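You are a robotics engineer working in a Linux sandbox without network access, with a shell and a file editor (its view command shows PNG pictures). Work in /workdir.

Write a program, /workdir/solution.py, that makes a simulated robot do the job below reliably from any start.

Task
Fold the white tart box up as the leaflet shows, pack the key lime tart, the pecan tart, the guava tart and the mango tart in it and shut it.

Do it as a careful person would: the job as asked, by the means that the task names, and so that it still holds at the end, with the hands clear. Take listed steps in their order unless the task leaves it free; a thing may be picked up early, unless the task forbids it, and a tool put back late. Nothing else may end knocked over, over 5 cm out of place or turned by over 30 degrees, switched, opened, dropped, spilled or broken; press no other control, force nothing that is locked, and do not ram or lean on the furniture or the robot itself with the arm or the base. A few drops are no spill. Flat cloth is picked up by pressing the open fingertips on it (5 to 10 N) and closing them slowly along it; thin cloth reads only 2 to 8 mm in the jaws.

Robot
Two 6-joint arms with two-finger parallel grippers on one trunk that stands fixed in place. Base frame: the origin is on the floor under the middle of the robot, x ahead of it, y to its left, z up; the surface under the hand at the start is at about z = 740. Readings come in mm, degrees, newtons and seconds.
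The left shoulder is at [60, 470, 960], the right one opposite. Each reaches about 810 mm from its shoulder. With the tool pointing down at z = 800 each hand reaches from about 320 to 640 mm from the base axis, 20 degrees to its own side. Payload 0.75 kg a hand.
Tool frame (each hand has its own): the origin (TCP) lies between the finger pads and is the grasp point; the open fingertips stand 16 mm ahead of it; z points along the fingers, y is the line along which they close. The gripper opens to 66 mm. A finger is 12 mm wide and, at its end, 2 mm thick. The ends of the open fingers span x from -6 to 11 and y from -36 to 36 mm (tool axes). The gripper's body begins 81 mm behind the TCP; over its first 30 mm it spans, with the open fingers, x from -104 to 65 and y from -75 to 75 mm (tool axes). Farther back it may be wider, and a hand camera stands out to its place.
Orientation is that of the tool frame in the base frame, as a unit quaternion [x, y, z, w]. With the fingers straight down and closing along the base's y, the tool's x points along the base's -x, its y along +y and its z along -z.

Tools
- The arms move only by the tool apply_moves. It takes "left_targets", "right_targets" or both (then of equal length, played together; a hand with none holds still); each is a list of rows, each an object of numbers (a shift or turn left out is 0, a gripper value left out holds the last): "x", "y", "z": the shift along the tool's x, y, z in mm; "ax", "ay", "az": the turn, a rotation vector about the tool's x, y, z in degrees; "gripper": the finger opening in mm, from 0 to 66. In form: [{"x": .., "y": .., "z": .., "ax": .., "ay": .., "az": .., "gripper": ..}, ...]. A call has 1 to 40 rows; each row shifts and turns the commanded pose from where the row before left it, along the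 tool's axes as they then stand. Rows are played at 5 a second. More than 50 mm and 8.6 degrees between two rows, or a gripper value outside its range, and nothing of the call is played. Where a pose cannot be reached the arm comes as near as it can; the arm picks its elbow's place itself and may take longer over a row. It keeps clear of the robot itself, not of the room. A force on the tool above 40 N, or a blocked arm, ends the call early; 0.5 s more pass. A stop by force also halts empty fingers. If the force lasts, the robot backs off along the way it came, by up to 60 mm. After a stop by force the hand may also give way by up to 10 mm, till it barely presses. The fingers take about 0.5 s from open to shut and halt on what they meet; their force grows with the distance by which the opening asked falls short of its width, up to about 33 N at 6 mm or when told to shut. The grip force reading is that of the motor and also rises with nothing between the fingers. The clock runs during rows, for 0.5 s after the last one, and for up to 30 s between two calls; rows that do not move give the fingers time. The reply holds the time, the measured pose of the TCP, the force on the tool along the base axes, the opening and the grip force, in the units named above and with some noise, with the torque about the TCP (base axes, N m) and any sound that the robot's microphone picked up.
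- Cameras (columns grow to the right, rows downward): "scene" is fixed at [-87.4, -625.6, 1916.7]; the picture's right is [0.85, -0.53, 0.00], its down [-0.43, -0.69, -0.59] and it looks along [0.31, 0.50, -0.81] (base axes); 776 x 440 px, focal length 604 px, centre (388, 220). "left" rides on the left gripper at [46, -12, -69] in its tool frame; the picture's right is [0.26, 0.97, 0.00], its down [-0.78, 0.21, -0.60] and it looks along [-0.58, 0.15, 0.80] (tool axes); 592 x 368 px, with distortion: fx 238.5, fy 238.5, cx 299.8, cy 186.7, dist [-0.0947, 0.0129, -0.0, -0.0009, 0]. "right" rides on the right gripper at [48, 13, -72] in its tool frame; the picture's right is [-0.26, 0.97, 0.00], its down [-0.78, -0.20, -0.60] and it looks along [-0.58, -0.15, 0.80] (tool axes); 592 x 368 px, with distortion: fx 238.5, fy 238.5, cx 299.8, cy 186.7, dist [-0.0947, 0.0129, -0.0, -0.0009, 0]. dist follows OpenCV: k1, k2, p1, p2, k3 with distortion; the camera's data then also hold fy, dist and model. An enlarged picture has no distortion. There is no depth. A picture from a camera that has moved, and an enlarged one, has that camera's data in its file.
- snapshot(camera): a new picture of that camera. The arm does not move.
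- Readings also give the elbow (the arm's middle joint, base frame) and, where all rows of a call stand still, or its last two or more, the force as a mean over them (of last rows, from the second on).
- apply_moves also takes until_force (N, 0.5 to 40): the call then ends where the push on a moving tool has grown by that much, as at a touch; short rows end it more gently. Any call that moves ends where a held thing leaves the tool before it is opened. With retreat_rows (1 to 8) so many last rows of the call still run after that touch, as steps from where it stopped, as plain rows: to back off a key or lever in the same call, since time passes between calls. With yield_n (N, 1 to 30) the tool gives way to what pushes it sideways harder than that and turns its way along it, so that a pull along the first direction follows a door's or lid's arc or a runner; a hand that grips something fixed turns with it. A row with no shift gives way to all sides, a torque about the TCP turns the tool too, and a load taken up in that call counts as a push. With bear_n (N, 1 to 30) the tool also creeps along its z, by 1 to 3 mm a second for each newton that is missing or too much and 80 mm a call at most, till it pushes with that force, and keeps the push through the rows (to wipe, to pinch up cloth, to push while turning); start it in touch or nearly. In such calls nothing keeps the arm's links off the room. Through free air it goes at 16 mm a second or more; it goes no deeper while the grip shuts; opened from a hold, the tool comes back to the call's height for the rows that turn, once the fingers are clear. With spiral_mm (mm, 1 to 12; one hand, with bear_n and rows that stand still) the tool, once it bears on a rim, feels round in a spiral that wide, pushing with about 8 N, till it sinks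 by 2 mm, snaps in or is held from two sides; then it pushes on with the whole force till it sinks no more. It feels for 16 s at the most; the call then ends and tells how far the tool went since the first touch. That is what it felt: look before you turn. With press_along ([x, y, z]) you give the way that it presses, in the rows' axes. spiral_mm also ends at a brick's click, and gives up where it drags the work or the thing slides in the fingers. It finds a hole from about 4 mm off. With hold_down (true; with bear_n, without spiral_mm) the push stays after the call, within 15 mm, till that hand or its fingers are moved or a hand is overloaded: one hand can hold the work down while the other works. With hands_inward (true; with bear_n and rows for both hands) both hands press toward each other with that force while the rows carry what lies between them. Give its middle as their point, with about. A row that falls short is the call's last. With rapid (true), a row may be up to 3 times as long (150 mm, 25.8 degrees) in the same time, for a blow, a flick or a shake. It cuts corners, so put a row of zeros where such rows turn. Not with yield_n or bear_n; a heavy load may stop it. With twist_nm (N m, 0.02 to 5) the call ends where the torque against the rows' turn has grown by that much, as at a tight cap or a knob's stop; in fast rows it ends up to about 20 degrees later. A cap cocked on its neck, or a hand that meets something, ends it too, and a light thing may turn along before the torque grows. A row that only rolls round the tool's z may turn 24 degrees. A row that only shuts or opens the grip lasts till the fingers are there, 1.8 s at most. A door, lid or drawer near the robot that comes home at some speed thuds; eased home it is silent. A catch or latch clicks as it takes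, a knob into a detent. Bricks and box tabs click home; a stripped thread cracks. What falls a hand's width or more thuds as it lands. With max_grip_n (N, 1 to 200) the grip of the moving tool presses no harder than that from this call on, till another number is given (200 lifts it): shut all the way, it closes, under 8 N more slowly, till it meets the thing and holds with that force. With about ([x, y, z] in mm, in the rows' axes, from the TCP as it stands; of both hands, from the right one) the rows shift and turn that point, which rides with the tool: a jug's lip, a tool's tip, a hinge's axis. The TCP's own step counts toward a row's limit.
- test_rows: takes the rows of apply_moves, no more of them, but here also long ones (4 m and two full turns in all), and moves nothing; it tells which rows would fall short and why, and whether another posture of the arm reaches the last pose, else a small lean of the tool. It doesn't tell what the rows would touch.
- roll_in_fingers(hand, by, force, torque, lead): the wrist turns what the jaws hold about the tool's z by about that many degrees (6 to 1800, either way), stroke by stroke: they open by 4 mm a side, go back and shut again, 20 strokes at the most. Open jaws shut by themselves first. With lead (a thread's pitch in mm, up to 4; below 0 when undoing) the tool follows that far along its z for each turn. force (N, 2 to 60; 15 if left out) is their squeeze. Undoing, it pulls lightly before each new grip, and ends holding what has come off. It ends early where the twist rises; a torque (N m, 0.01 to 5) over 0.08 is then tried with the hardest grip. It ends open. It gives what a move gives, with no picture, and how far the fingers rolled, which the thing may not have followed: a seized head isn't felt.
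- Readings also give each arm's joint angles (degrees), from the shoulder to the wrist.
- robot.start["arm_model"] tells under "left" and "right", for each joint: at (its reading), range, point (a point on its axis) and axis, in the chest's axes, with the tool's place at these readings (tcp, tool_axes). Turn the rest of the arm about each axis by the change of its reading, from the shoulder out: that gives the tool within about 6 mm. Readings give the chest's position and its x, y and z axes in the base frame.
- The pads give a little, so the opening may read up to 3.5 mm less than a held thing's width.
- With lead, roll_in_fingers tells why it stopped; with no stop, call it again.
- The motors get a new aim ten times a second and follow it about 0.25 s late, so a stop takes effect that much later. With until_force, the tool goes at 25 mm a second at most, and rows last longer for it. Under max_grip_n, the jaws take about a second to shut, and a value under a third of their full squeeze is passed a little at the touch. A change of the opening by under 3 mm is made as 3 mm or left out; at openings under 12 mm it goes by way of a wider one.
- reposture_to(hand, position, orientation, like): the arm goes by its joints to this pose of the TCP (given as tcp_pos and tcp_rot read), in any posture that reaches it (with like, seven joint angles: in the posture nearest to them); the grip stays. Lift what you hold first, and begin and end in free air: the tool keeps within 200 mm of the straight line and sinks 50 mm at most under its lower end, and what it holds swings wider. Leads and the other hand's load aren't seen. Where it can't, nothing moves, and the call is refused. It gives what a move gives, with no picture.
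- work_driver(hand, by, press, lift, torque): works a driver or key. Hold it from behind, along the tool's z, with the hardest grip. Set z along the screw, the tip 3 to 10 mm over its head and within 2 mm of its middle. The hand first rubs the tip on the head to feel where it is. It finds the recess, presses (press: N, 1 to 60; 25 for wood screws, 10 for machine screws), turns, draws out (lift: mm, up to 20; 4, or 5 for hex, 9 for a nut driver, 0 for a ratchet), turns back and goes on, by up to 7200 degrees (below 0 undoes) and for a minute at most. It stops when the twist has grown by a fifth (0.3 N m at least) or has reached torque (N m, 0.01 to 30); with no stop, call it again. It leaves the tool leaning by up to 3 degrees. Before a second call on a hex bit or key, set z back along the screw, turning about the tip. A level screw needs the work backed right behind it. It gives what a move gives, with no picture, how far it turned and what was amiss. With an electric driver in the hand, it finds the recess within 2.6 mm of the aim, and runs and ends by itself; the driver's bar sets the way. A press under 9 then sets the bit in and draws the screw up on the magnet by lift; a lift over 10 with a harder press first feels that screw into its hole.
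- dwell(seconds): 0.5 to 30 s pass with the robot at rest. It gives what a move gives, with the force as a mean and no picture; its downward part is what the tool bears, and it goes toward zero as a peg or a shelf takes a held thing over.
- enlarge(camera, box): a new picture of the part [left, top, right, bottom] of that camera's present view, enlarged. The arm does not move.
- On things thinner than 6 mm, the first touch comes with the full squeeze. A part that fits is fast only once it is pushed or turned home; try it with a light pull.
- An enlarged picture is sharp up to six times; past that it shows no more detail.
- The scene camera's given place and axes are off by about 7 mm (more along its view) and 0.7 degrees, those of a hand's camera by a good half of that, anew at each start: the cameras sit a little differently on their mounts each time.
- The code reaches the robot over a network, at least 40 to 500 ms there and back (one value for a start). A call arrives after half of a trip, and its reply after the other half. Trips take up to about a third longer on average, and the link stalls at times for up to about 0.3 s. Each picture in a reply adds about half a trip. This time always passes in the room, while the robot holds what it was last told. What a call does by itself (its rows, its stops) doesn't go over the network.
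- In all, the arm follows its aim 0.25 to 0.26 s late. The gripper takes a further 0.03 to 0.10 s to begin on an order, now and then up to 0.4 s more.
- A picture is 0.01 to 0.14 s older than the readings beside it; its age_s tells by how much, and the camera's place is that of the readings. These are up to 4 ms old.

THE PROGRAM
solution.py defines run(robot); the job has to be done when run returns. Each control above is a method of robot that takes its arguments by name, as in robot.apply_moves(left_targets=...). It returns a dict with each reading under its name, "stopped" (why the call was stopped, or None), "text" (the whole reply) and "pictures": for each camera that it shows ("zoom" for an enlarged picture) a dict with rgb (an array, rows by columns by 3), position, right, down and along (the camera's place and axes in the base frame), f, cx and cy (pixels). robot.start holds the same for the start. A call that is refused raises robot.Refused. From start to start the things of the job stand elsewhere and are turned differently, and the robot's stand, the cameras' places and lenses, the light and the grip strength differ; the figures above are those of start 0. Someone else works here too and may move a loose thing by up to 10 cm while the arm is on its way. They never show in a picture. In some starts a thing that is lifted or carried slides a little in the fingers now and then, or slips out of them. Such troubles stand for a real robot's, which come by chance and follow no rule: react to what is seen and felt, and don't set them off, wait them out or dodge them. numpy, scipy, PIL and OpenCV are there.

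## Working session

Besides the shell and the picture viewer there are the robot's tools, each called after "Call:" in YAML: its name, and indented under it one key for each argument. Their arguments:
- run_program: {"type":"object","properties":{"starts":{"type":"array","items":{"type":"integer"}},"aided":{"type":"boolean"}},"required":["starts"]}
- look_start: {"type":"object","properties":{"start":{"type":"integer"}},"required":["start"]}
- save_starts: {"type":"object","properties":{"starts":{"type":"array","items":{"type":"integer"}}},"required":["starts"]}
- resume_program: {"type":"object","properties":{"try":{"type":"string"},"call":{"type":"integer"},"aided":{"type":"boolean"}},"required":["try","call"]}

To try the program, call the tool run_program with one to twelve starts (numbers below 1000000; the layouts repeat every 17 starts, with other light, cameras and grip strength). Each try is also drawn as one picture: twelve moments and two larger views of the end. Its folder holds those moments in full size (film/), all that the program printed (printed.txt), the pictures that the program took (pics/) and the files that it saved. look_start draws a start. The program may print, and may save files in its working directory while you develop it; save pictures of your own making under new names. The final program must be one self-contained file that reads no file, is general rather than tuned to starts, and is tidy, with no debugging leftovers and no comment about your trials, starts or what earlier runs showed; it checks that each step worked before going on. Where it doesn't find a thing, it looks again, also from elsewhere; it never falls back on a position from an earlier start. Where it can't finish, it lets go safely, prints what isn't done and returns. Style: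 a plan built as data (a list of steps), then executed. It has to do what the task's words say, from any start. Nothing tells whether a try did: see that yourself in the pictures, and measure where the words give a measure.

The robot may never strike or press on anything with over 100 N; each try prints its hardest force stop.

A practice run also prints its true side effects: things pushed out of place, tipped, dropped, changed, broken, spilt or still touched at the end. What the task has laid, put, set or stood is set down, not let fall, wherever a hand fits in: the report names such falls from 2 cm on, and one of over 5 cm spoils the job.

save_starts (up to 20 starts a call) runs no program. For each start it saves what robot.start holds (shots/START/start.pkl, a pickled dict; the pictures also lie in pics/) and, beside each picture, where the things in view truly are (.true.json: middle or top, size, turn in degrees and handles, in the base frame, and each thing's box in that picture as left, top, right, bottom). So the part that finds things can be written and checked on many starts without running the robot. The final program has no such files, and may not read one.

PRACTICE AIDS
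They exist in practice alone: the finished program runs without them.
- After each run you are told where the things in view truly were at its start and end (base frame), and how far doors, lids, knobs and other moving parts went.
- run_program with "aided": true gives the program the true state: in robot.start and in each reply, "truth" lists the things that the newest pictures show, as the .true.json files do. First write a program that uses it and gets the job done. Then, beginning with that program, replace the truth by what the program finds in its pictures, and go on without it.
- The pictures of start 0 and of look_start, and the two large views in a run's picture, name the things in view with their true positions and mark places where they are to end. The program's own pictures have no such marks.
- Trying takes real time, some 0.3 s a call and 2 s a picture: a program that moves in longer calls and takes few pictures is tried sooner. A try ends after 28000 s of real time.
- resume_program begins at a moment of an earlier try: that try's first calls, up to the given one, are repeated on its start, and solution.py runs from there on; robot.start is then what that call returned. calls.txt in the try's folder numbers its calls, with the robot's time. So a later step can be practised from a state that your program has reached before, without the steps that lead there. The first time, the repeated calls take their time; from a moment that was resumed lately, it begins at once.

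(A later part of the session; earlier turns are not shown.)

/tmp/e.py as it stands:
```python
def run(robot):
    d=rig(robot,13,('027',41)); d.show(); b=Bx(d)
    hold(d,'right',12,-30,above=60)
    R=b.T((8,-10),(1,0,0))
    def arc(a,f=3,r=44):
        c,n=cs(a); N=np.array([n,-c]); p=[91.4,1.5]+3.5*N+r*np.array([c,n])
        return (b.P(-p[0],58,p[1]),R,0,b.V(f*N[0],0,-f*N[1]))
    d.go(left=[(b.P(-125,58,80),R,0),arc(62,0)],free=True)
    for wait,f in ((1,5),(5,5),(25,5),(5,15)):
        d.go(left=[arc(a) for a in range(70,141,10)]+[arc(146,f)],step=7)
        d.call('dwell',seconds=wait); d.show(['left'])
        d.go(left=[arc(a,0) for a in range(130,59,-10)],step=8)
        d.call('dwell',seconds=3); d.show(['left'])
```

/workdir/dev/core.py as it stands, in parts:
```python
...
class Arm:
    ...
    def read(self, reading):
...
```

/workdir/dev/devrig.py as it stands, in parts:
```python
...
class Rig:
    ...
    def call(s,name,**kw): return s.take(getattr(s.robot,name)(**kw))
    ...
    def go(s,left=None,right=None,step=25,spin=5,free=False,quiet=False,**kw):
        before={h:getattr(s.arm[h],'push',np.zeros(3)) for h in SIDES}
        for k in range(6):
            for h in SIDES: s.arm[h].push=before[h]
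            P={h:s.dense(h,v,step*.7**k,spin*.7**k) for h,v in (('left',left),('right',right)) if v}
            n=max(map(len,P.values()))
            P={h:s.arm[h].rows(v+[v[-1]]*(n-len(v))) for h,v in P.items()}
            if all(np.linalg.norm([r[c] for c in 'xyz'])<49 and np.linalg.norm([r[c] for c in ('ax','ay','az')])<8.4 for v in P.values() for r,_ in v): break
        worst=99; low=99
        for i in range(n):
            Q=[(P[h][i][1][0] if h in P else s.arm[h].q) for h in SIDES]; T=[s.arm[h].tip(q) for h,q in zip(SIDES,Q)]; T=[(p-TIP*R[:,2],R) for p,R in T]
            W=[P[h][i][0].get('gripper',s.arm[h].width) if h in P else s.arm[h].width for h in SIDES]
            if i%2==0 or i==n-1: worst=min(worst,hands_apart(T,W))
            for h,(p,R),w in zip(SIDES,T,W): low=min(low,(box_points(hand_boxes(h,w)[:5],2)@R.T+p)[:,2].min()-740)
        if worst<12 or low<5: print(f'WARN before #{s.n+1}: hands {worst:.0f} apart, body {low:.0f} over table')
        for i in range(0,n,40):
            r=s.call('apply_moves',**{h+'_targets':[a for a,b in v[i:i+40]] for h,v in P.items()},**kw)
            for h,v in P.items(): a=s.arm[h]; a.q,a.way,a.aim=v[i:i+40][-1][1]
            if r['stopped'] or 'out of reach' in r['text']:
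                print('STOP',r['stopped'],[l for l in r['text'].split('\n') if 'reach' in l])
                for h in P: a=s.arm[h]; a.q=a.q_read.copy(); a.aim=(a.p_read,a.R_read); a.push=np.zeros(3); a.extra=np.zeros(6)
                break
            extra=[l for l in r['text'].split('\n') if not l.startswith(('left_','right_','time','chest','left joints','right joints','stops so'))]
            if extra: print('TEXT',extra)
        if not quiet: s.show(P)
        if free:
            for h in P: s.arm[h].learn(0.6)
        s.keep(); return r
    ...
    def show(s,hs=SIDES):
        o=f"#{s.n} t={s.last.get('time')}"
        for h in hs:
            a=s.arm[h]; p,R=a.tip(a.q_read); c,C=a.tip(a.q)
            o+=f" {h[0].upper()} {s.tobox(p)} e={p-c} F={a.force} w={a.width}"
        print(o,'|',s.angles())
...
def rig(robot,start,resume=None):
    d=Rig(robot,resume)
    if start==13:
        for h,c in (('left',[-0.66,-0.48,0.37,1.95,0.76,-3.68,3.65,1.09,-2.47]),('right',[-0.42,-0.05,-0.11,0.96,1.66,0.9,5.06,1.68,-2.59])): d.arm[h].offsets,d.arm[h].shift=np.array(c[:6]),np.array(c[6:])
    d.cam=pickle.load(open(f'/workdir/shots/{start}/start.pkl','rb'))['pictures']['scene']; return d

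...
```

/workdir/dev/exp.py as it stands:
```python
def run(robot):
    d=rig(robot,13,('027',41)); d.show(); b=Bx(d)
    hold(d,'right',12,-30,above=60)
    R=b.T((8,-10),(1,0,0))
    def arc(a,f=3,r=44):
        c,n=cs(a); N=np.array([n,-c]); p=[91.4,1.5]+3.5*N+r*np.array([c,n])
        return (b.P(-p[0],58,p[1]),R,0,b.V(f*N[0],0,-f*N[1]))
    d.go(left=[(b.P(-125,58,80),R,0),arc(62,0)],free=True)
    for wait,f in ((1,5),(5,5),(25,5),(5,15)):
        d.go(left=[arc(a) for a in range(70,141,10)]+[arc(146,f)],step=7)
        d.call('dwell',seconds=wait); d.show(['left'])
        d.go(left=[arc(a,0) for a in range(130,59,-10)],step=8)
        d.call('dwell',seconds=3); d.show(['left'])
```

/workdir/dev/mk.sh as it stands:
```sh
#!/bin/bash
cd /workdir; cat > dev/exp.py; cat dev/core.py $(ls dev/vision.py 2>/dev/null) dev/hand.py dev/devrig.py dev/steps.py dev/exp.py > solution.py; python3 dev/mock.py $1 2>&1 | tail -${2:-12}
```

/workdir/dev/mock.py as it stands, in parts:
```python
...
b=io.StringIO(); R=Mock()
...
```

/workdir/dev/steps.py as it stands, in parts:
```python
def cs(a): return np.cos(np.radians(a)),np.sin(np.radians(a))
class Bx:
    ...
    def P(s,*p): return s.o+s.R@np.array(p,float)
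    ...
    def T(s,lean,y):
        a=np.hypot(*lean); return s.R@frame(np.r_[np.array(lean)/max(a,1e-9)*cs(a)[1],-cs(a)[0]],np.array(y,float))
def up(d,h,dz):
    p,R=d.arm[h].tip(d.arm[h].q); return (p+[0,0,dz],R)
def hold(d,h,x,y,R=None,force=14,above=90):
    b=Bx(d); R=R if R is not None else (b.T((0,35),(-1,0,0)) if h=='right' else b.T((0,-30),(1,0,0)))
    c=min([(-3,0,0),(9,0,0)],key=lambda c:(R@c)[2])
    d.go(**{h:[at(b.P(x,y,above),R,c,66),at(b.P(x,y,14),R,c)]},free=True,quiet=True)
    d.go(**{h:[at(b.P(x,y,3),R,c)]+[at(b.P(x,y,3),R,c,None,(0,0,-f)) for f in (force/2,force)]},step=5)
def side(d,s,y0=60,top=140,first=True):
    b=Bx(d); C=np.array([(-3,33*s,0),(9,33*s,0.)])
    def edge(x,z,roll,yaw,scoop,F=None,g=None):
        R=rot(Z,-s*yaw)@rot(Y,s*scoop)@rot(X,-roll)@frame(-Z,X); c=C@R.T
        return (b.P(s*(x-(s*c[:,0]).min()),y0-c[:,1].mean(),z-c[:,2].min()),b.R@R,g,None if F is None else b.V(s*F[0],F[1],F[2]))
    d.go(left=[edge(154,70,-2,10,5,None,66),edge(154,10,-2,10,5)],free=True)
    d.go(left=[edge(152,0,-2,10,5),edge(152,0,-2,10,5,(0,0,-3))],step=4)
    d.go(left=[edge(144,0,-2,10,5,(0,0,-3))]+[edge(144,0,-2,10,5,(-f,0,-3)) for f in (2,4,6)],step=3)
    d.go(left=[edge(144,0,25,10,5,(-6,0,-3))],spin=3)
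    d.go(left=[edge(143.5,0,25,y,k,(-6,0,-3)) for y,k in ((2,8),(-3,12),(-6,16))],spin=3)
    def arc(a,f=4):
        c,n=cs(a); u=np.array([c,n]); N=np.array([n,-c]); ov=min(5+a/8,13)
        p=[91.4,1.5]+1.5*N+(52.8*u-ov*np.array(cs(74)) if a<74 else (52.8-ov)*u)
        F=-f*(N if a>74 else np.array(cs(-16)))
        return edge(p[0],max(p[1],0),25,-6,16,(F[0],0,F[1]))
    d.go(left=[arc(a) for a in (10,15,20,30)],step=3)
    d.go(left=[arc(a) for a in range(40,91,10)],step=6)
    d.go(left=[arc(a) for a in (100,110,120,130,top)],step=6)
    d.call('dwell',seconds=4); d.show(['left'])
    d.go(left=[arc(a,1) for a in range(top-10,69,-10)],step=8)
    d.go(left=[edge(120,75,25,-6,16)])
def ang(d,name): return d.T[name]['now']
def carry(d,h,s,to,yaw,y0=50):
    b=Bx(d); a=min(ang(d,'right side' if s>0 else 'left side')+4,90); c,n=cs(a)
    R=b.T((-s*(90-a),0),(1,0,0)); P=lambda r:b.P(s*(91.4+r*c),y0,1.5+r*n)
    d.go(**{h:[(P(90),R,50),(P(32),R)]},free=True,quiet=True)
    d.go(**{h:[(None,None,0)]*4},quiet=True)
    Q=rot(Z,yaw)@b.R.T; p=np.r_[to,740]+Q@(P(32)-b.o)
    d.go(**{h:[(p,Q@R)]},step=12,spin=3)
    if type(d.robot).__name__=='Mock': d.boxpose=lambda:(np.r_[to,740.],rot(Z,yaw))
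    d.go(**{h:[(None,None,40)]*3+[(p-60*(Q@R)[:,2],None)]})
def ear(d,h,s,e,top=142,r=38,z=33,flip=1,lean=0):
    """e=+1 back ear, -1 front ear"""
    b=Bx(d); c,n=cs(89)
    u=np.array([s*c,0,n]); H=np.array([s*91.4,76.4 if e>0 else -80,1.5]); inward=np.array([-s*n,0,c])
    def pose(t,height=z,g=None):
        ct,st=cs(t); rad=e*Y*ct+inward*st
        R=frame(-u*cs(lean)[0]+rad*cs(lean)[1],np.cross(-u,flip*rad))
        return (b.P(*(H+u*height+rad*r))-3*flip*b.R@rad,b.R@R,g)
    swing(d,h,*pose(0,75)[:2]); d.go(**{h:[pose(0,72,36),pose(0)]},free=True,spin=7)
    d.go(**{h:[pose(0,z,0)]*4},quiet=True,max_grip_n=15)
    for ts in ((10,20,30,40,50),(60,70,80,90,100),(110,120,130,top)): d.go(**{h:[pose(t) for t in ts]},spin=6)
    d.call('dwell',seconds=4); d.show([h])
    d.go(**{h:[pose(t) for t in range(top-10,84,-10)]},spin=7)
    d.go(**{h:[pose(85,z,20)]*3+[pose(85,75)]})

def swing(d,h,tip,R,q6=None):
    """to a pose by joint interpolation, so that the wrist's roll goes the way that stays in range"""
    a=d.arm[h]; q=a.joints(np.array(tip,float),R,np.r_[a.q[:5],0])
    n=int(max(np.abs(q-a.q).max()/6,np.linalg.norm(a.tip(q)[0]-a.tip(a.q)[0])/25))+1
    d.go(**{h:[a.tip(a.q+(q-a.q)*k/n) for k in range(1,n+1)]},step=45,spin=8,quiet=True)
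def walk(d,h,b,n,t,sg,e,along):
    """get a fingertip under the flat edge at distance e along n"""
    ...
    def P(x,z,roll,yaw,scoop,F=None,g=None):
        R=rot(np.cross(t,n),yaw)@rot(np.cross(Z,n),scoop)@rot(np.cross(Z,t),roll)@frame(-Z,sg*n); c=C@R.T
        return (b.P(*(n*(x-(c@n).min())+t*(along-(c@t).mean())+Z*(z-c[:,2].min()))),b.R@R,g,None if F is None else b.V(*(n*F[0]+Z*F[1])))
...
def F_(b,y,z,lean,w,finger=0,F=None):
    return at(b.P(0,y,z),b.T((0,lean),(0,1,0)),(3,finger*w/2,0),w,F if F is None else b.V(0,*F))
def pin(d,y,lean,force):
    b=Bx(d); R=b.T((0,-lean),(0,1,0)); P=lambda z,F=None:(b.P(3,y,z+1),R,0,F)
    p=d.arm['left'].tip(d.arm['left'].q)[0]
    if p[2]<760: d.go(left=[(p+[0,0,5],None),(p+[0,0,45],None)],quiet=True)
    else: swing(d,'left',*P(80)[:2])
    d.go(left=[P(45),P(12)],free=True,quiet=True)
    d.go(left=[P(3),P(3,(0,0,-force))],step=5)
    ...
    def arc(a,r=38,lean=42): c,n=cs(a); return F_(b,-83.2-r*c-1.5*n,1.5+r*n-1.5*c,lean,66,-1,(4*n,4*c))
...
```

```bash
cd /workdir; for r in 031 032; do echo == $r; sed -n '/^def walk/,$p' runs/${r}_start13/solution.py | tail -n +13; tail -22 runs/${r}_start13/printed.txt | cut -c1-200; done 2>/dev/null | tail -75
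```

```text
== 031
    return P
def front_lift(d):
    b=Bx(d); P=walk(d,'right',b,-Y,X,-1,192.7,0)
    d.go(right=[P(191,0,25,-6,28,(-4,-2)),P(188,0,20,-6,40,(-2,-1))],spin=3)
    d.go(right=[P(178,1,10,0,42),P(168,8,0,0,42)],step=4)
    def arc(a,r=80): c,n=cs(a); return P(83.2+r*c+2*n,r*n,0,0,42)
    d.go(right=[arc(a) for a in (15,25,35,45)],step=8)
    d.go(right=[arc(a) for a in (55,65,75,85)],step=8)
    d.go(right=[arc(a) for a in (95,100)],step=8)
    d.call('dwell',seconds=3); d.show(['right'])
    d.go(right=[arc(a) for a in (85,70,55,45)]+[P(200,60,0,0,42)],step=12)
def run(robot):
    d=rig(robot,13,('029',95)); a=d.arm['right']; b=Bx(d)
    d.go(right=[up(d,'right',-10)],free=True);d.go(right=[up(d,'right',10)],free=True)
    front_lift(d)
    d.call('snapshot',camera='right')
#96 t=242.7 R [ -38.7 -145.3   88.4] e=[1.9 0.6 8.4] F=[0.9 1.8 2.3] w=20.2 | box 328,116,0 1 t0 ls=76.4 lfe=81.1 lbe=82.1 rfe=80.1 rbe=82.6 rs=77.9
#97 t=243.9 R [ -39.5 -146.7   92.9] e=[ 1.  -0.7  2.9] F=[-0.6 -0.7 -3.6] w=20.2 | box 328,116,0 1 t0 ls=76.4 lfe=81.1 lbe=82.1 rfe=80.1 rbe=82.6 rs=77.9
#100 t=255.6 R [   6.  -160.6    1.4] e=[-3.3  0.9 -1.8] F=[-1.1 -9.   9.4] w=65.9 | box 329,115,0 1 t0 ls=76.4 lfe=81.1 lbe=82.1 rfe=80.1 rbe=82.6 rs=77.9
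#101 t=258.3 R [   5.1 -160.2    2.4] e=[-3.6  1.1 -1.7] F=[ -8.7 -14.9   6. ] w=65.9 | box 329,115,0 1 t0 ls=76.4 lfe=81.1 lbe=82.1 fw=2.4 wt=0.4 rfe=80.1 rbe=82.6 rs=77.9
#102 t=260.9 R [  -3.3 -159.4    8.8] e=[-2.9  1.8 -1.5] F=[ 6.   2.4 -1.8] w=65.9 | box 329,115,0 1 t0 ls=76.4 lfe=81.1 lbe=82.1 fw=2.4 wt=0.5 rfe=80.1 rbe=82.6 rs=77.9
#103 t=263.6 R [  -0.9 -162.7   21.5] e=[-0.9  1.1 -0.5] F=[ 6.4  3.5 -4.5] w=65.9 | box 329,115,0 1 t0 ls=76.4 lfe=81.1 lbe=82.1 iw=0.8 fw=3.1 wt=1.1 rfe=80.1 rbe=82.6 rs=77.9
#104 t=266.1 R [   2.5 -142.6   28.1] e=[-0.2  0.8 -2. ] F=[ 4.5  3.6 -6.9] w=65.9 | box 329,115,0 1 t0 ls=76.4 lfe=81.1 lbe=82.1 iw=4.4 fw=9.6 wt=5.1 rfe=80.1 rbe=82.6 rs=77.9
#105 t=268.7 R [   0.7 -118.1   74. ] e=[-1.8 -1.5 -4.6] F=[-1.  -2.1 -6.5] w=65.9 | box 329,115,0 1 t0 ls=76.4 lfe=81.1 lbe=82.1 iw=5.8 fw=37.5 wt=7.2 rfe=80.1 rbe=82.6 rs=77.9
#106 t=271.1 R [  2.2 -68.3 100.6] e=[-0.2 -0.7 -1.2] F=[-4.9 -9.   1.5] w=65.9 | box 329,115,0 1 t0 ls=75.0 lfe=86.3 lbe=82.1 iw=4.9 fw=79.6 wt=6.0 rfe=86.5 rbe=82.6 rs=75.9
#107 t=272.7 R [  3.8 -47.9 100.4] e=[ 1.4 -1.1 -0.5] F=[-5.1 -9.8  2.5] w=65.9 | box 329,115,0 1 t0 ls=74.9 lfe=104.6 lbe=82.1 iw=4.7 fw=93.9 wt=6.8 rfe=105.6 rbe=82.6 rs=75.8
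#108 t=276.6 R [  3.9 -46.7 100.8] e=[ 1.6  0.  -0. ] F=[-4.3 -9.7  2.1] w=65.9 | box 329,115,0 1 t0 ls=74.7 lfe=106.5 lbe=82.1 iw=4.9 fw=94.4 wt=7.0 rfe=107.5 rbe=82.6 rs=75.5
#109 t=280.1 R [   2.8 -172.8   83.5] e=[-0.5  2.4  1.4] F=[ 4.4  5.2 -4.3] w=65.9 | box 329,115,0 1 t0 ls=74.5 lfe=81.2 lbe=82.1 iw=1.4 fw=51.4 wt=1.4 rfe=80.2 rbe=82.6 rs=75.3
== 032
    return P
def front_lift(d):
    b=Bx(d); P=walk(d,'right',b,-Y,X,-1,192.7,0)
    d.go(right=[P(191,0,25,-6,28,(-4,-2)),P(188,0,20,-6,40,(-2,-1))],spin=3)
    d.go(right=[P(178,1,10,0,42),P(168,8,0,0,42)],step=4)
    def arc(a,r=80): c,n=cs(a); return P(83.2+r*c+2*n,r*n,0,0,42)
    d.go(right=[arc(a) for a in (15,25,35,45)],step=8)
    d.go(right=[arc(a) for a in (55,65,75,85)],step=8)
    d.go(right=[arc(a) for a in (95,100)],step=8)
    d.call('dwell',seconds=3); d.show(['right'])
    d.go(right=[arc(a) for a in (85,70,55,45)]+[P(200,60,0,0,42)],step=12)
def roll(d):
    b=Bx(d)
    def U(y,z,lean,w): return at(b.P(0,y,z),b.T((0,lean),(0,1,0)),(3,w/2,0),w)
    def over(p,r=36):
        c,n=cs(p); y=-83.2+6.9*p/180+r*n-2*c; z=54.5+2*n+r*c+2*n; lean=np.interp(p,(0,45,90,120,150,180),(42,35,30,20,12,6))
        Ly=np.interp(p,(45,90),(-105,-86)); return U(y,z,lean,min(66,(y-Ly)/cs(lean)[0]))
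    def arc(a,r=88): c,n=cs(a); return U(-83.2-r*c-2*n,r*n,42,66)
    d.go(right=[U(-175,75,42,66),U(-165,62,42,66)],free=True,quiet=True)
    d.go(right=[arc(a) for a in (50,60,70,80)]+[over(0)],step=8)
    for ps in ((15,30,45),(60,75,90),(100,110,120),(130,140)): d.go(right=[over(p) for p in ps],step=5,spin=3)
    d.call('snapshot',camera='right')
    d.go(left=[up(d,'left',15),(b.P(0,60,110),None)])
    for ps in ((150,160),(170,180)): d.go(right=[over(p) for p in ps],step=5,spin=3)
    d.go(right=[(None,None,0)]*5,max_grip_n=200)
    d.go(right=[(None,None,30)]*3)
    d.go(right=[up(d,'right',70)])
def run(robot):
    d=rig(robot,13,('031',110))
    roll(d)
    d.call('snapshot',camera='right')
    d.zoom(Bx(d).P(0,0,20),150)
#112 t=286.3 R [  3.6 -94.4  79.4] e=[ 0.6  0.8 -2.1] F=[-4.3 -7.5  2.1] w=33.7 | box 329,115,0 1 t0 ls=73.5 lfe=89.3 lbe=82.1 iw=2.9 fw=89.1 wt=3.4 rfe=89.3 rbe=82.6 rs=74.2
#113 t=288.4 R [  5.4 -79.   70. ] e=[2.3 2.3 3.8] F=[-5.1 -8.6  4.7] w=58.2 | box 329,115,0 1 t0 ls=72.9 lfe=111.3 lbe=82.0 iw=12.9 fw=95.8 wt=17.3 rfe=112.4 rbe=82.5 rs=73.4
#114 t=290.6 R [  5.8 -61.9  54.4] e=[2.7 3.  8.1] F=[ -7.  -12.4   9.6] w=50.4 | box 329,115,0 1 t0 ls=73.0 lfe=123.1 lbe=82.0 iw=14.7 fw=98.2 wt=46.9 rfe=125.3 rbe=82.5 rs=72.4
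#115 t=292.7 R [  6.  -57.9  56.7] e=[ 2.9  8.3 24. ] F=[-10.5 -18.4  19.4] w=41.4 | box 329,115,0 1 t0 ls=74.3 lfe=127.2 lbe=82.0 iw=17.9 fw=98.6 wt=49.1 rfe=128.8 rbe=82.5 rs=73.3
#116 t=294.1 R [  6.1 -56.4  57.9] e=[ 2.9 13.2 32.7] F=[ -9.8 -17.9  22.8] w=37.2 | box 329,115,0 1 t0 ls=74.5 lfe=128.2 lbe=82.0 iw=20.5 fw=98.1 wt=49.1 rfe=129.7 rbe=82.5 rs=73.6
#118 t=297.1 L [  2.1  57.7 109.6] e=[ 2.6 -1.7 -0.4] F=[ 0.5 -1.4 -4.5] w=0.0 | box 330,116,0 1 t0 ls=74.3 lfe=129.4 lbe=82.0 iw=20.7 fw=98.1 wt=49.3 rfe=130.2 rbe=82.5 rs=73.8
#119 t=298.6 R [  6.5 -58.5  57.8] e=[ 3.9 17.5 37.8] F=[ -6.6 -11.4  23.5] w=25.9 | box 330,117,0 1 t0 ls=74.3 lfe=133.6 lbe=82.0 iw=18.7 fw=99.2 wt=51.3 rfe=134.8 rbe=82.5 rs=73.4
#120 t=300.0 R [  6.8 -59.5  58.6] e=[ 4.3 22.4 40.7] F=[-5.5 -4.  21.1] w=13.9 | box 330,117,0 1 t0 ls=73.8 lfe=134.5 lbe=82.0 iw=15.5 fw=98.7 wt=54.5 rfe=134.7 rbe=82.5 rs=73.7
#121 t=302.1 R [  7.1 -60.1  57.9] e=[ 4.6 21.9 40. ] F=[-2.7 -1.6 22.6] w=0.0 | box 330,117,0 1 t0 ls=74.6 lfe=135.5 lbe=82.0 iw=12.4 fw=98.5 wt=58.1 rfe=135.5 rbe=82.5 rs=74.7
#122 t=303.9 R [  6.9 -73.1  55.3] e=[ 7.2 18.5 37.4] F=[-0.9 -1.4 25.2] w=30.1 | box 332,127,0 2 t0 ls=75.1 lfe=137.0 lbe=81.9 iw=11.6 fw=99.1 wt=58.8 rfe=136.9 rbe=82.4 rs=75.3
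#123 t=305.4 R [   4.1 -109.5   85.6] e=[ 2.1 -0.  -2.3] F=[ 0.4 -1.6 -3.9] w=30.0 | box 329,144,1 2 t0 ls=72.7 lfe=81.5 lbe=81.8 iw=8.8 fw=66.8 wt=33.2 rfe=81.4 rbe=82.3 rs=73.5
```

```bash
cd /workdir; python3 - <<'E'
s=open('dev/steps.py').read()
s=s.replace("def side(d,s,y0=60,top=140,first=True):","def side(d,s,y0=60,top=155,first=True):")
s=s.replace("ov=min(5+a/8,13)","ov=np.interp(a,(10,40,74),(6,7,13))")
s=s.replace("""    d.go(left=[arc(a) for a in (100,110,120,130,top)],step=6)
    d.call('dwell',seconds=4); d.show(['left'])
    d.go(left=[arc(a,1) for a in range(top-10,69,-10)],step=8)
    d.go(left=[edge(120,75,25,-6,16)])""","""    d.go(left=[arc(a) for a in (100,110,120,130,140)]+[arc(top,6)],step=6)
    d.call('dwell',seconds=5); d.show(['left'])
    d.go(left=[arc(a,1) for a in range(140,69,-10)],step=8)
    d.go(left=[edge(120,75,25,-6,16)])""")
open('dev/steps.py','w').write(s)
s=open('dev/devrig.py').read()
s=s.replace("        if not quiet: s.show(P)\n        if free","        if not quiet and not s.hush: s.show(P)\n        if free").replace("    mute=()\n","    mute=(); hush=False\n")
open('dev/devrig.py','w').write(s)
E
dev/mk.sh <<'E'
def run(robot):
    d=rig(robot,13,('011',5)); d.show(); b=Bx(d); d.hush=True
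    d.go(left=[(b.P(110,70,100),b.T((-5,-5),(1,0,0)))],free=True)
    hold(d,'right',-12,-30)
    side(d,1); d.show()
    d.go(right=[up(d,'right',15),(b.P(-10,-100,60),None)],quiet=True)
    carry(d,'left',1,(403,100),0)
    d.call('snapshot',camera='scene'); b=Bx(d)
    d.go(left=[(b.P(-100,90,100),b.T((5,-5),(1,0,0)))],free=True)
    hold(d,'right',12,-30,above=60)
    side(d,-1); d.show()
    d.go(right=[up(d,'right',60)],quiet=True)
    d.call('snapshot',camera='scene'); b=Bx(d); d.show()
    d.go(right=[(b.P(-10,-170,60),None)],quiet=True)
    carry(d,'left',1,(330,120),0)
    d.call('snapshot',camera='scene'); b=Bx(d)
    hold(d,'right',-45,-170,above=60,force=12)
    ear(d,'left',1,1)
    ear(d,'left',-1,1,flip=-1)
    ear(d,'left',1,-1,lean=15)
    d.call('snapshot',camera='scene'); b=Bx(d)
    d.go(left=[(b.P(40,120,100),b.T((0,-5),(0,1,0)))],right=[up(d,'right',20),(b.P(-90,-150,80),b.T((0,5),(-1,0,0)))],quiet=True)
    swing(d,'left',b.P(0,130,90),b.T((0,-20),(1,0,0)))
    hold(d,'left',0,125,R=b.T((0,-20),(1,0,0)),above=60,force=12)
    ear(d,'right',-1,-1,top=141)
    d.go(right=[(b.P(-40,-150,90),None)],left=[up(d,'left',90)],quiet=True)
    d.call('snapshot',camera='scene'); d.show()
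E
```

```text
    ~~~~~^^^^^^^^^^^^^^^^^^^^^^^^
  File "/workdir/solution.py", line 455, in carry
    d.go(**{h:[(P(90),R,50),(P(32),R)]},free=True,quiet=True)
    ~~~~^^^^^^^^^^^^^^^^^^^^^^^^^^^^^^^^^^^^^^^^^^^^^^^^^^^^^
  File "/workdir/solution.py", line 348, in go
    P={h:s.arm[h].rows(v+[v[-1]]*(n-len(v))) for h,v in P.items()}
         ~~~~~~~~~~~~~^^^^^^^^^^^^^^^^^^^^^^
  File "/workdir/solution.py", line 154, in rows
    new = self.joints(tip, Q, q)
  File "/workdir/solution.py", line 147, in joints
    raise Unreachable(f'{self.side} hand cannot reach {np.round(tip)} {q}')
<run_path>.Unreachable: left hand cannot reach [496. 136. 808.] None
```

```bash
cd /workdir; sed -i "s/a=min(ang(d,'right side' if s>0 else 'left side')+4,90)/a=np.clip(ang(d,'right side' if s>0 else 'left side')+2,80,90)/" dev/steps.py; cp dev/exp.py /tmp/e.py; dev/mk.sh < /tmp/e.py
```

```text
mock ok 180 s
```

Call:
resume_program:
  try: "011_start13"
  call: 5
  aided: true

```text
start 13: the program ran to its end; ended at 237 s after 87 calls; force stops 0; side effects: none; picture: runs/038_start13/film.png
truly, at the start (base frame, mm): white tart box middle [410.0, 72.0, 741.0], turned -7.0 degrees; key lime tart middle [544.0, -239.0, 754.0], turned 113.0 degrees; white tart box inside top [410.0, 74.0, 743.0], turned -7.0 degrees; pecan tart middle [511.0, -164.0, 754.0], turned 138.0 degrees; guava tart middle [469.0, -272.0, 754.0], turned 163.0 degrees; mango tart middle [436.0, -196.0, 754.0], turned -172.0 degrees; small baking tin middle [490.0, -218.0, 744.0], turned 113.0 degrees; white tart box left side middle [292.0, 87.0, 741.0], turned to 0.0 degrees (shut 90.0, open 0.0); white tart box left front ear middle [279.0, -20.0, 741.0], turned to -0.0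 degrees (shut 90.0, open 0.0); white tart box left back ear middle [306.0, 194.0, 741.0], turned to 0.0 degrees (shut 90.0, open 0.0); white tart box inner wall middle [389.0, -94.0, 741.0], turned to -0.0 degrees (shut 90.0, open 0.0); white tart box front wall middle [396.0, -35.0, 741.0], turned to -0.0 degrees (shut 90.0, open 0.0); white tart box wall top middle [392.0, -65.0, 741.0], turned to -0.0 degrees (shut 90.0, open 0.0); white tart box back wall middle [423.0, 180.0, 741.0], turned to -0.0 degrees (shut 90.0, open 0.0); white tart box left lid wing middle [330.0, 299.0, 741.0], turned to 0.0 degrees (shut 90.0, open 0.0); white tart box right front ear middle [513.0, -49.0, 741.0], turned to -0.0 degrees (shut 90.0, open 0.0)
truly, at the end (base frame, mm): white tart box middle [328.0, 118.0, 742.0], turned 1.0 degrees; white tart box inside top [328.0, 119.0, 743.0], turned 1.0 degrees; pecan tart middle [511.0, -164.0, 754.0], turned 138.0 degrees; guava tart middle [469.0, -272.0, 754.0], turned 163.0 degrees; mango tart middle [436.0, -196.0, 754.0], turned -172.0 degrees; white tart box left front ear middle [265.0, 33.0, 770.0], turned to 81.1 degrees (shut 90.0, open 0.0); white tart box back wall middle [325.0, 226.0, 742.0], turned to -0.0 degrees (shut 90.0, open 0.0); white tart box left back ear middle [261.0, 198.0, 770.0], turned to 82.0 degrees (shut 90.0, open 0.0); white tart box right back ear middle [390.0, 201.0, 770.0], turned to 82.6 degrees (shut 90.0, open 0.0); white tart box wall top middle [331.0, -20.0, 741.0], turned to 0.0 degrees (shut 90.0, open 0.0); white tart box inner wall middle [332.0, -50.0, 742.0], turned to 0.1 degrees (shut 90.0, open 0.0); white tart box front wall middle [330.0, 9.0, 742.0], turned to -0.0 degrees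 (shut 90.0, open 0.0); white tart box lid middle [322.0, 329.0, 741.0], turned to 0.0 degrees (shut 90.0, open 0.0); white tart box right front ear middle [395.0, 36.0, 770.0], turned to 80.0 degrees (shut 90.0, open 0.0); white tart box left side middle [234.0, 115.0, 768.0], turned to 86.2 degrees (shut 90.0, open 0.0); white tart box right side middle [421.0, 120.0, 768.0], turned to 85.0 degrees (shut 90.0, open 0.0)
truly, parts that move: white tart box left side turns from 90 (shut) to 0 (open) degrees: 0 at the start, 0 to 147.2 on the way, 86.2 at the end; white tart box left front ear turns from 90 (shut) to 0 (open) degrees: -0 at the start, -28.9 to 139.4 on the way, 81.1 at the end; white tart box left back ear turns from 90 (shut) to 0 (open) degrees: 0 at the start, -28.9 to 141.7 on the way, 82 at the end; white tart box inner wall turns from 90 (shut) to 0 (open) degrees: -0 at the start, -0 to 1.7 on the way, 0.1 at the end; white tart box front wall turns from 90 (shut) to 0 (open) degrees: -0 at the start, -3.2 to 0.1 on the way, -0 at the end; white tart box wall top turns from 90 (shut) to 0 (open) degrees: -0 at the start, -0.2 to 0.8 on the way, 0 at the end; white tart box back wall turns from 90 (shut) to 0 (open) degrees: -0 at the start, -0.4 to 0.3 on the way, -0 at the end; white tart box left lid wing turns from 90 (shut) to 0 (open) degrees: 0 at the start, 0 to 0 on the way, 0 at the end
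#5 t=10.4 L [-27.7  92.4  48.6] e=[-0.8 -1.7 -1.4] F=[-0.9  0.7 -5.6] w=65.9 R [  31.  -290.7  211.1] e=[1.  1.3 1.1] F=[-3.  -3.3 -0.2] w=65.9 | box 378,92,1 -5 t0 
#17 t=49.9 L [33.2 51.1 34.9] e=[ 4.1 -1.5  2.4] F=[ 9.2 -2.5 11. ] w=65.9 | box 377,95,0 -4 t0 rfe=-24.0 rbe=-24.0 rs=145.1
#19 t=54.1 L [92.4 52.3 85.8] e=[-0.6  1.1 -1.9] F=[-2.2  0.4 -3.8] w=65.9 R [-11.8 -24.    6.1] e=[-0.7  1.2 -2.1] F=[-2.9 -4.2 20.3] w=65.9 | box 377,95,0 -4 t0 rfe=-9.3 rbe=-9.3 rs=84.5
#37 t=99.4 L [-32.7  54.5  32.8] e=[0.5 0.1 0.3] F=[-9.4  6.6 14.3] w=65.9 | box 407,96,0 -1 t0 ls=147.2 lfe=-28.9 lbe=-28.9 rfe=-9.3 rbe=-9.3 rs=84.3
#39 t=103.4 L [-95.3  53.3  86.6] e=[ 1.9  0.7 -1.2] F=[ 5.1 -4.4 -3.6] w=65.8 R [ 14.  -23.4   6. ] e=[ 6.6 -2.4 -2.2] F=[ 2.3 -2.1 19.1] w=65.8 | box 407,96,0 -1 t0 ls=85.6 lfe=-12.5 lbe=-12.5 rfe=-9.3 rbe=-9.3 rs=84.3
#41 t=None L [-92.7  56.2  87. ] e=[ 0.7  1.3 -0.7] F=[ 4.5 -3.9 -4.4] w=65.8 R [ 11.6 -18.6  66.7] e=[-0.  -0.4 -1.5] F=[-0.9 -0.6 -4.9] w=65.9 | box 402,93,1 -2 t0 ls=85.5 lfe=-12.5 lbe=-12.5 rfe=-9.3 rbe=-9.3 rs=84.3
#56 t=140.8 L [70.6 48.1 32.8] e=[ 0. -0. -2.] F=[-4.5  5.8  1.3] w=2.1 | box 331,117,1 0 t0 ls=85.1 lfe=-12.5 rfe=-9.3 rbe=142.5 rs=88.8
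#65 t=167.2 L [-66.2  44.3  33.5] e=[ 0.5  0.3 -1.5] F=[-3.2  5.3  3.3] w=2.1 | box 331,117,1 0 t0 ls=88.9 lfe=-12.5 lbe=141.7 rfe=-9.3 rbe=82.6 rs=84.8
#74 t=192.7 L [ 73.4 -55.4  32.9] e=[ 0.7 -0.7 -2. ] F=[ 5.4 -6.3 -1.7] w=3.1 | box 329,119,1 1 t0 ls=85.9 lfe=-12.5 lbe=82.1 iw=0.7 fw=-1.8 wt=0.7 rfe=137.5 rbe=82.6 rs=83.5
STOP None ["right hand out of reach, approached as far as the arm can: row 3 (row 3: the arm would meet the robot's body; short by 13.0 mm and 0.0 degrees)"]
#88 t=229.3 R [-68.8 -48.9  34. ] e=[ 2.2  2.6 -0.8] F=[-1.3 -4.8 -0.8] w=2.5 | box 329,116,1 1 t0 ls=85.3 lfe=139.4 lbe=82.1 rfe=80.0 rbe=82.6
#92 t=None L [ -1.7 116.7  93.7] e=[-2.4 -0.1 -2.4] F=[-1.4  0.6 -5.2] w=65.9 R [ -38.3 -147.9   88.4] e=[ 1.6  0.2 -1.6] F=[ 5.2  9.4 -1.6] w=20.2 | box 328,118,1 1 t0 ls=86.2 lfe=81.1 lbe=82.0 rfe=80.0 rbe=82.6
```

```bash
cd /workdir; cat >> dev/steps.py <<'E'
def front_lift(d):
    b=Bx(d); P=walk(d,'right',b,-Y,X,-1,192.7,0)
    d.go(right=[P(191,0,25,-6,28,(-4,-2)),P(188,0,20,-6,40,(-2,-1))],spin=3)
    d.go(right=[P(178,1,10,0,42),P(168,8,0,0,42)],step=4)
    def arc(a,r=80): c,n=cs(a); return P(83.2+r*c+2*n,r*n,0,0,42)
    d.go(right=[arc(a) for a in range(15,96,10)],step=8)
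    d.call('dwell',seconds=2); d.show(['right'])
    d.go(right=[arc(a) for a in (85,70,55,45)]+[P(200,60,0,0,42)],step=12)
def roll2(d):
    b=Bx(d); d.mute=('back',)
    def over(p,r=36,F=None):
        c,n=cs(p); y=-83.2+6.9*min(p/110,1)+r*n-2*c; z=54.5+r*c+2*n; lean=np.interp(p,(0,45,90,120,150,180),(42,35,30,20,12,6))
        Ly=np.interp(p,(45,90),(-105,-86)); return F_(b,y,z,lean,min(66,(y-Ly)/cs(lean)[0]),1,F or (4*max(c,0.5),-3*n))
    def arc(a,r=88): c,n=cs(a); return F_(b,-83.2-r*c-2*n,r*n,42,66,1)
    d.go(right=[F_(b,-175,75,42,66,1),F_(b,-165,62,42,66,1)],free=True,quiet=True)
    d.go(right=[arc(a) for a in (50,60,70,80)]+[over(0)],step=8)
    for ps in ((15,30,45),(60,75,90),(100,110,120),(130,140)): d.go(right=[over(p) for p in ps],step=5,spin=3)
    d.call('snapshot',camera='right')
    d.go(left=[up(d,'left',15),(b.P(0,60,110),None)],right=[over(140,F=(0,0))])
    for ps in ((150,160),(170,178)): d.go(right=[over(p,F=(0,0)) for p in ps],step=5,spin=3)
    d.go(right=[(None,None,0)]*5,max_grip_n=15)
    d.go(right=[(None,None,30)]*3)
    d.go(right=[up(d,'right',70)])
E
dev/mk.sh <<'E'
def run(robot):
    d=rig(robot,13,('038',92)); d.mute=('back',); d.hush=True
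    pin(d,25,28,22)
    front_lift(d); d.show(['right']); d.hush=False
    roll2(d)
    d.call('snapshot',camera='right')
E
```

```text
mock ok 59 s
```

Call:
resume_program:
  try: "038_start13"
  call: 92
  aided: true

```text
start 13: the program ran to its end; ended at 304 s after 27 calls; force stops 0; side effects: none; picture: runs/039_start13/film.png
truly, at the start (base frame, mm): white tart box middle [410.0, 72.0, 741.0], turned -7.0 degrees; key lime tart middle [544.0, -239.0, 754.0], turned 113.0 degrees; white tart box inside top [410.0, 74.0, 743.0], turned -7.0 degrees; pecan tart middle [511.0, -164.0, 754.0], turned 138.0 degrees; guava tart middle [469.0, -272.0, 754.0], turned 163.0 degrees; mango tart middle [436.0, -196.0, 754.0], turned -172.0 degrees; small baking tin middle [490.0, -218.0, 744.0], turned 113.0 degrees; white tart box left side middle [292.0, 87.0, 741.0], turned to 0.0 degrees (shut 90.0, open 0.0); white tart box left front ear middle [279.0, -20.0, 741.0], turned to -0.0 degrees (shut 90.0, open 0.0); white tart box left back ear middle [306.0, 194.0, 741.0], turned to 0.0 degrees (shut 90.0, open 0.0); white tart box inner wall middle [389.0, -94.0, 741.0], turned to -0.0 degrees (shut 90.0, open 0.0); white tart box front wall middle [396.0, -35.0, 741.0], turned to -0.0 degrees (shut 90.0, open 0.0); white tart box wall top middle [392.0, -65.0, 741.0], turned to -0.0 degrees (shut 90.0, open 0.0); white tart box back wall middle [423.0, 180.0, 741.0], turned to -0.0 degrees (shut 90.0, open 0.0); white tart box left lid wing middle [330.0, 299.0, 741.0], turned to 0.0 degrees (shut 90.0, open 0.0); white tart box right front ear middle [513.0, -49.0, 741.0], turned to -0.0 degrees (shut 90.0, open 0.0)
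truly, at the end (base frame, mm): white tart box middle [327.0, 108.0, 741.0], turned 1.0 degrees; white tart box inside top [327.0, 109.0, 743.0], turned 1.0 degrees; pecan tart middle [511.0, -164.0, 754.0], turned 138.0 degrees; guava tart middle [469.0, -272.0, 754.0], turned 163.0 degrees; mango tart middle [436.0, -196.0, 754.0], turned -172.0 degrees; white tart box inner wall middle [329.0, 12.0, 807.0], turned to 63.0 degrees (shut 90.0, open 0.0); white tart box back wall middle [324.0, 216.0, 741.0], turned to -0.0 degrees (shut 90.0, open 0.0); white tart box right back ear middle [390.0, 191.0, 770.0], turned to 82.4 degrees (shut 90.0, open 0.0); white tart box left back ear middle [261.0, 188.0, 770.0], turned to 81.9 degrees (shut 90.0, open 0.0); white tart box wall top middle [330.0, -7.0, 787.0], turned to 23.7 degrees (shut 90.0, open 0.0); white tart box front wall middle [330.0, 10.0, 763.0], turned to 52.2 degrees (shut 90.0, open 0.0); white tart box right side middle [421.0, 110.0, 768.0], turned to 85.0 degrees (shut 90.0, open 0.0); white tart box right front ear middle [394.0, 28.0, 770.0], turned to 83.5 degrees (shut 90.0, open 0.0); white tart box left side middle [234.0, 105.0, 768.0], turned to 86.1 degrees (shut 90.0, open 0.0); white tart box left front ear middle [265.0, 25.0, 770.0], turned to 84.4 degrees (shut 90.0, open 0.0); white tart box lid middle [322.0, 319.0, 741.0], turned to 0.0 degrees (shut 90.0, open 0.0)
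truly, parts that move: white tart box left side turns from 90 (shut) to 0 (open) degrees: 0 at the start, 0 to 147.2 on the way, 86.1 at the end; white tart box left front ear turns from 90 (shut) to 0 (open) degrees: -0 at the start, -28.9 to 139.4 on the way, 84.4 at the end; white tart box left back ear turns from 90 (shut) to 0 (open) degrees: 0 at the start, -28.9 to 141.7 on the way, 81.9 at the end; white tart box inner wall turns from 90 (shut) to 0 (open) degrees: -0 at the start, -0 to 114.2 on the way, 63 at the end; white tart box front wall turns from 90 (shut) to 0 (open) degrees: -0 at the start, -3.2 to 92.6 on the way, 52.2 at the end; white tart box wall top turns from 90 (shut) to 0 (open) degrees: -0 at the start, -0.2 to 45.5 on the way, 23.7 at the end; white tart box back wall turns from 90 (shut) to 0 (open) degrees: -0 at the start, -0.4 to 0.3 on the way, -0 at the end; white tart box left lid wing turns from 90 (shut) to 0 (open) degrees: 0 at the start, 0 to 0 on the way, 0 at the end
#104 t=275.1 R [  3.1 -53.5  99.7] e=[ 0.1 -0.3 -2. ] F=[-3.2 -6.6  2.5] w=65.9 | box 329,115,0 1 t0 ls=82.7 lfe=90.4 iw=4.4 fw=90.4 wt=5.4 rfe=90.5 rs=81.2
#105 t=278.6 R [   3.  -174.    82.3] e=[-0.1  1.   0.2] F=[ 4.7  6.3 -4.3] w=65.9 | box 329,115,0 1 t0 ls=82.7 lfe=81.1 iw=1.4 fw=47.9 wt=1.4 rfe=80.0 rs=81.2
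#107 t=284.4 R [  0.7 -92.8  84.2] e=[-2.1  2.2  2.6] F=[-4.3 -6.5  1.7] w=28.6 | box 329,115,0 1 t0 ls=81.1 lfe=89.2 iw=3.4 fw=88.2 wt=4.1 rfe=89.2 rs=79.5
#108 t=286.5 R [  2.5 -78.7  68.5] e=[-0.1  2.   4.2] F=[-3.8 -8.8  5.8] w=59.4 | box 329,115,0 1 t0 ls=80.9 lfe=106.0 iw=13.3 fw=92.6 wt=25.2 rfe=103.4 rs=79.4
#109 t=288.6 R [  3.6 -62.6  48.6] e=[1.1 1.2 4.9] F=[ -6.1 -11.9   8.9] w=52.6 | box 329,115,0 1 t0 ls=80.9 lfe=103.2 iw=36.3 fw=92.3 wt=45.5 rfe=103.2 rs=80.9
#110 t=290.7 R [  4.1 -60.7  44.2] e=[ 1.5  4.4 13.6] F=[ -7.4 -16.5  16.2] w=44.7 | box 329,115,0 1 t0 ls=82.0 lfe=100.3 iw=65.3 fw=91.6 wt=33.6 rfe=100.4 rs=82.0
#111 t=292.0 R [  4.4 -62.2  41.9] e=[ 1.7  6.6 18.2] F=[ -7.4 -14.6  16.6] w=40.3 | box 329,115,0 1 t0 ls=82.4 lfe=96.8 iw=87.1 fw=91.2 wt=21.3 rfe=96.9 rs=82.4
STOP stopped in row 2 (right hand): the held thing left the tool; the commanded pose is now the measured one []
#113 t=294.2 L [ 0.8 28.1  3.1] e=[0. 0. 0.] F=[-1.4  0.5  1. ] w=0.0 R [  4.6 -65.   32.4] e=[0. 0. 0.] F=[-1.  -1.9  1.9] w=35.3 | box 329,115,0 1 t0 ls=84.1 lfe=92.8 iw=90.6 fw=90.7 wt=37.5 rfe=92.8 rs=84.1
#114 t=296.4 R [  4.7 -70.6  32.2] e=[ 1.8  4.3 13. ] F=[ -5.1 -10.3   3.2] w=25.9 | box 329,115,0 1 t0 ls=84.9 lfe=89.4 iw=103.5 fw=88.8 wt=38.2 rfe=89.4 rs=84.9
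#115 t=297.7 R [  4.8 -71.8  31.6] e=[ 1.6  6.  13.8] F=[-5.8 -8.7  3.4] w=21.8 | box 329,113,1 1 t0 ls=85.5 lfe=89.5 iw=109.0 fw=89.1 wt=40.0 rfe=89.5 rs=85.5
#116 t=299.6 R [  4.9 -73.9  31.2] e=[ 2.   4.4 13.4] F=[-5.  -9.2  4.8] w=17.4 | box 329,114,1 2 t0 ls=86.5 lfe=89.5 iw=114.2 fw=89.5 wt=43.8 rfe=89.5 rs=86.5
#117 t=301.3 R [  4.7 -71.6  31.1] e=[ 1.9  6.5 13.2] F=[-0.3 -0.5  3.6] w=30.5 | box 329,113,0 2 t0 ls=86.7 lfe=89.4 iw=103.3 fw=87.8 wt=38.8 rfe=89.3 rs=86.7
#118 t=303.6 R [  5.7 -69.9  98. ] e=[ 1.   2.5 10.1] F=[-0.8 -1.  -4.2] w=30.0 | box 327,108,0 1 t0 ls=86.1 lfe=84.4 iw=63.0 fw=52.2 wt=23.7 rfe=83.5 rs=85.0
```

```bash
cd /workdir; python3 - <<'E'
s=open('dev/steps.py').read()
s=s.replace("def side(d,s,y0=60,top=155,first=True):","def side(d,s,y0=60,top=160,force=12):").replace("[arc(top,6)]","[arc(150,6),arc(top,force)]")
s=s.replace("def ear(d,h,s,e,top=142,r=38,z=33,flip=1,lean=0):","def ear(d,h,s,e,top=153,r=43,z=33,flip=1,lean=0,t0=-20):")
s=s.replace("swing(d,h,*pose(0,75)[:2]); d.go(**{h:[pose(0,72,36),pose(0)]},free=True,spin=7)","swing(d,h,*pose(t0,75)[:2]); d.go(**{h:[pose(t0,72,40),pose(t0)]},free=True,spin=7)")
s=s.replace("d.go(**{h:[pose(0,z,0)]*4},quiet=True,max_grip_n=15)","d.go(**{h:[pose(t0,z,0)]*4},quiet=True,max_grip_n=15)")
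s=s.replace("for ts in ((10,20,30,40,50),(60,70,80,90,100),(110,120,130,top)): d.go(**{h:[pose(t) for t in ts]},spin=6)","d.go(**{h:[pose(t) for t in np.linspace(t0,top,28)[1:]]},spin=7)")
s=s.replace("""range(top-10,84,-10)]},spin=7)
    d.go(**{h:[pose(85,z,20)]*3+[pose(85,75)]})""","""np.linspace(top,90,11)[1:]]},spin=7)
    d.go(**{h:[pose(90,z,20)]*3+[pose(90,75)]})""")
open('dev/steps.py','w').write(s)
E
sed -i 's/ear(d,.right.,-1,-1,top=141)/ear(d,"right",-1,-1,t0=-10)/; s/(330,120),0/(340,120),0/' /tmp/e.py;  dev/mk.sh < /tmp/e.py
```

```text
    ~~~^^^^^^^^^^^^^^^^^^^^^^^^
  File "/workdir/solution.py", line 471, in ear
    d.go(**{h:[pose(t) for t in np.linspace(t0,top,28)[1:]]},spin=7)
    ~~~~^^^^^^^^^^^^^^^^^^^^^^^^^^^^^^^^^^^^^^^^^^^^^^^^^^^^^^^^^^^^
  File "/workdir/solution.py", line 348, in go
    P={h:s.arm[h].rows(v+[v[-1]]*(n-len(v))) for h,v in P.items()}
         ~~~~~~~~~~~~~^^^^^^^^^^^^^^^^^^^^^^
  File "/workdir/solution.py", line 154, in rows
    new = self.joints(tip, Q, q)
  File "/workdir/solution.py", line 147, in joints
    raise Unreachable(f'{self.side} hand cannot reach {np.round(tip)} {q}')
<run_path>.Unreachable: right hand cannot reach [266.  76. 775.] [  70.5   58.7   45.3   -1.9   74.2 -173.6]
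```

```bash
cd /workdir; sed -i 's/ear(d,"right",-1,-1,t0=-10)/ear(d,"right",-1,-1,t0=-10,flip=-1)/' /tmp/e.py;  dev/mk.sh < /tmp/e.py
```

```text
WARN before #79: hands 0 apart, body 53 over table
WARN before #81: hands 0 apart, body 53 over table
mock ok 180 s
```

```bash
cd /workdir; sed -i "s/b.P(0,130,90),b.T((0,-20)/b.P(0,175,90),b.T((0,-25)/; s/hold(d,'left',0,125,R=b.T((0,-20)/hold(d,'left',0,170,R=b.T((0,-25)/" /tmp/e.py;  dev/mk.sh < /tmp/e.py
```

```text
mock ok 181 s
```

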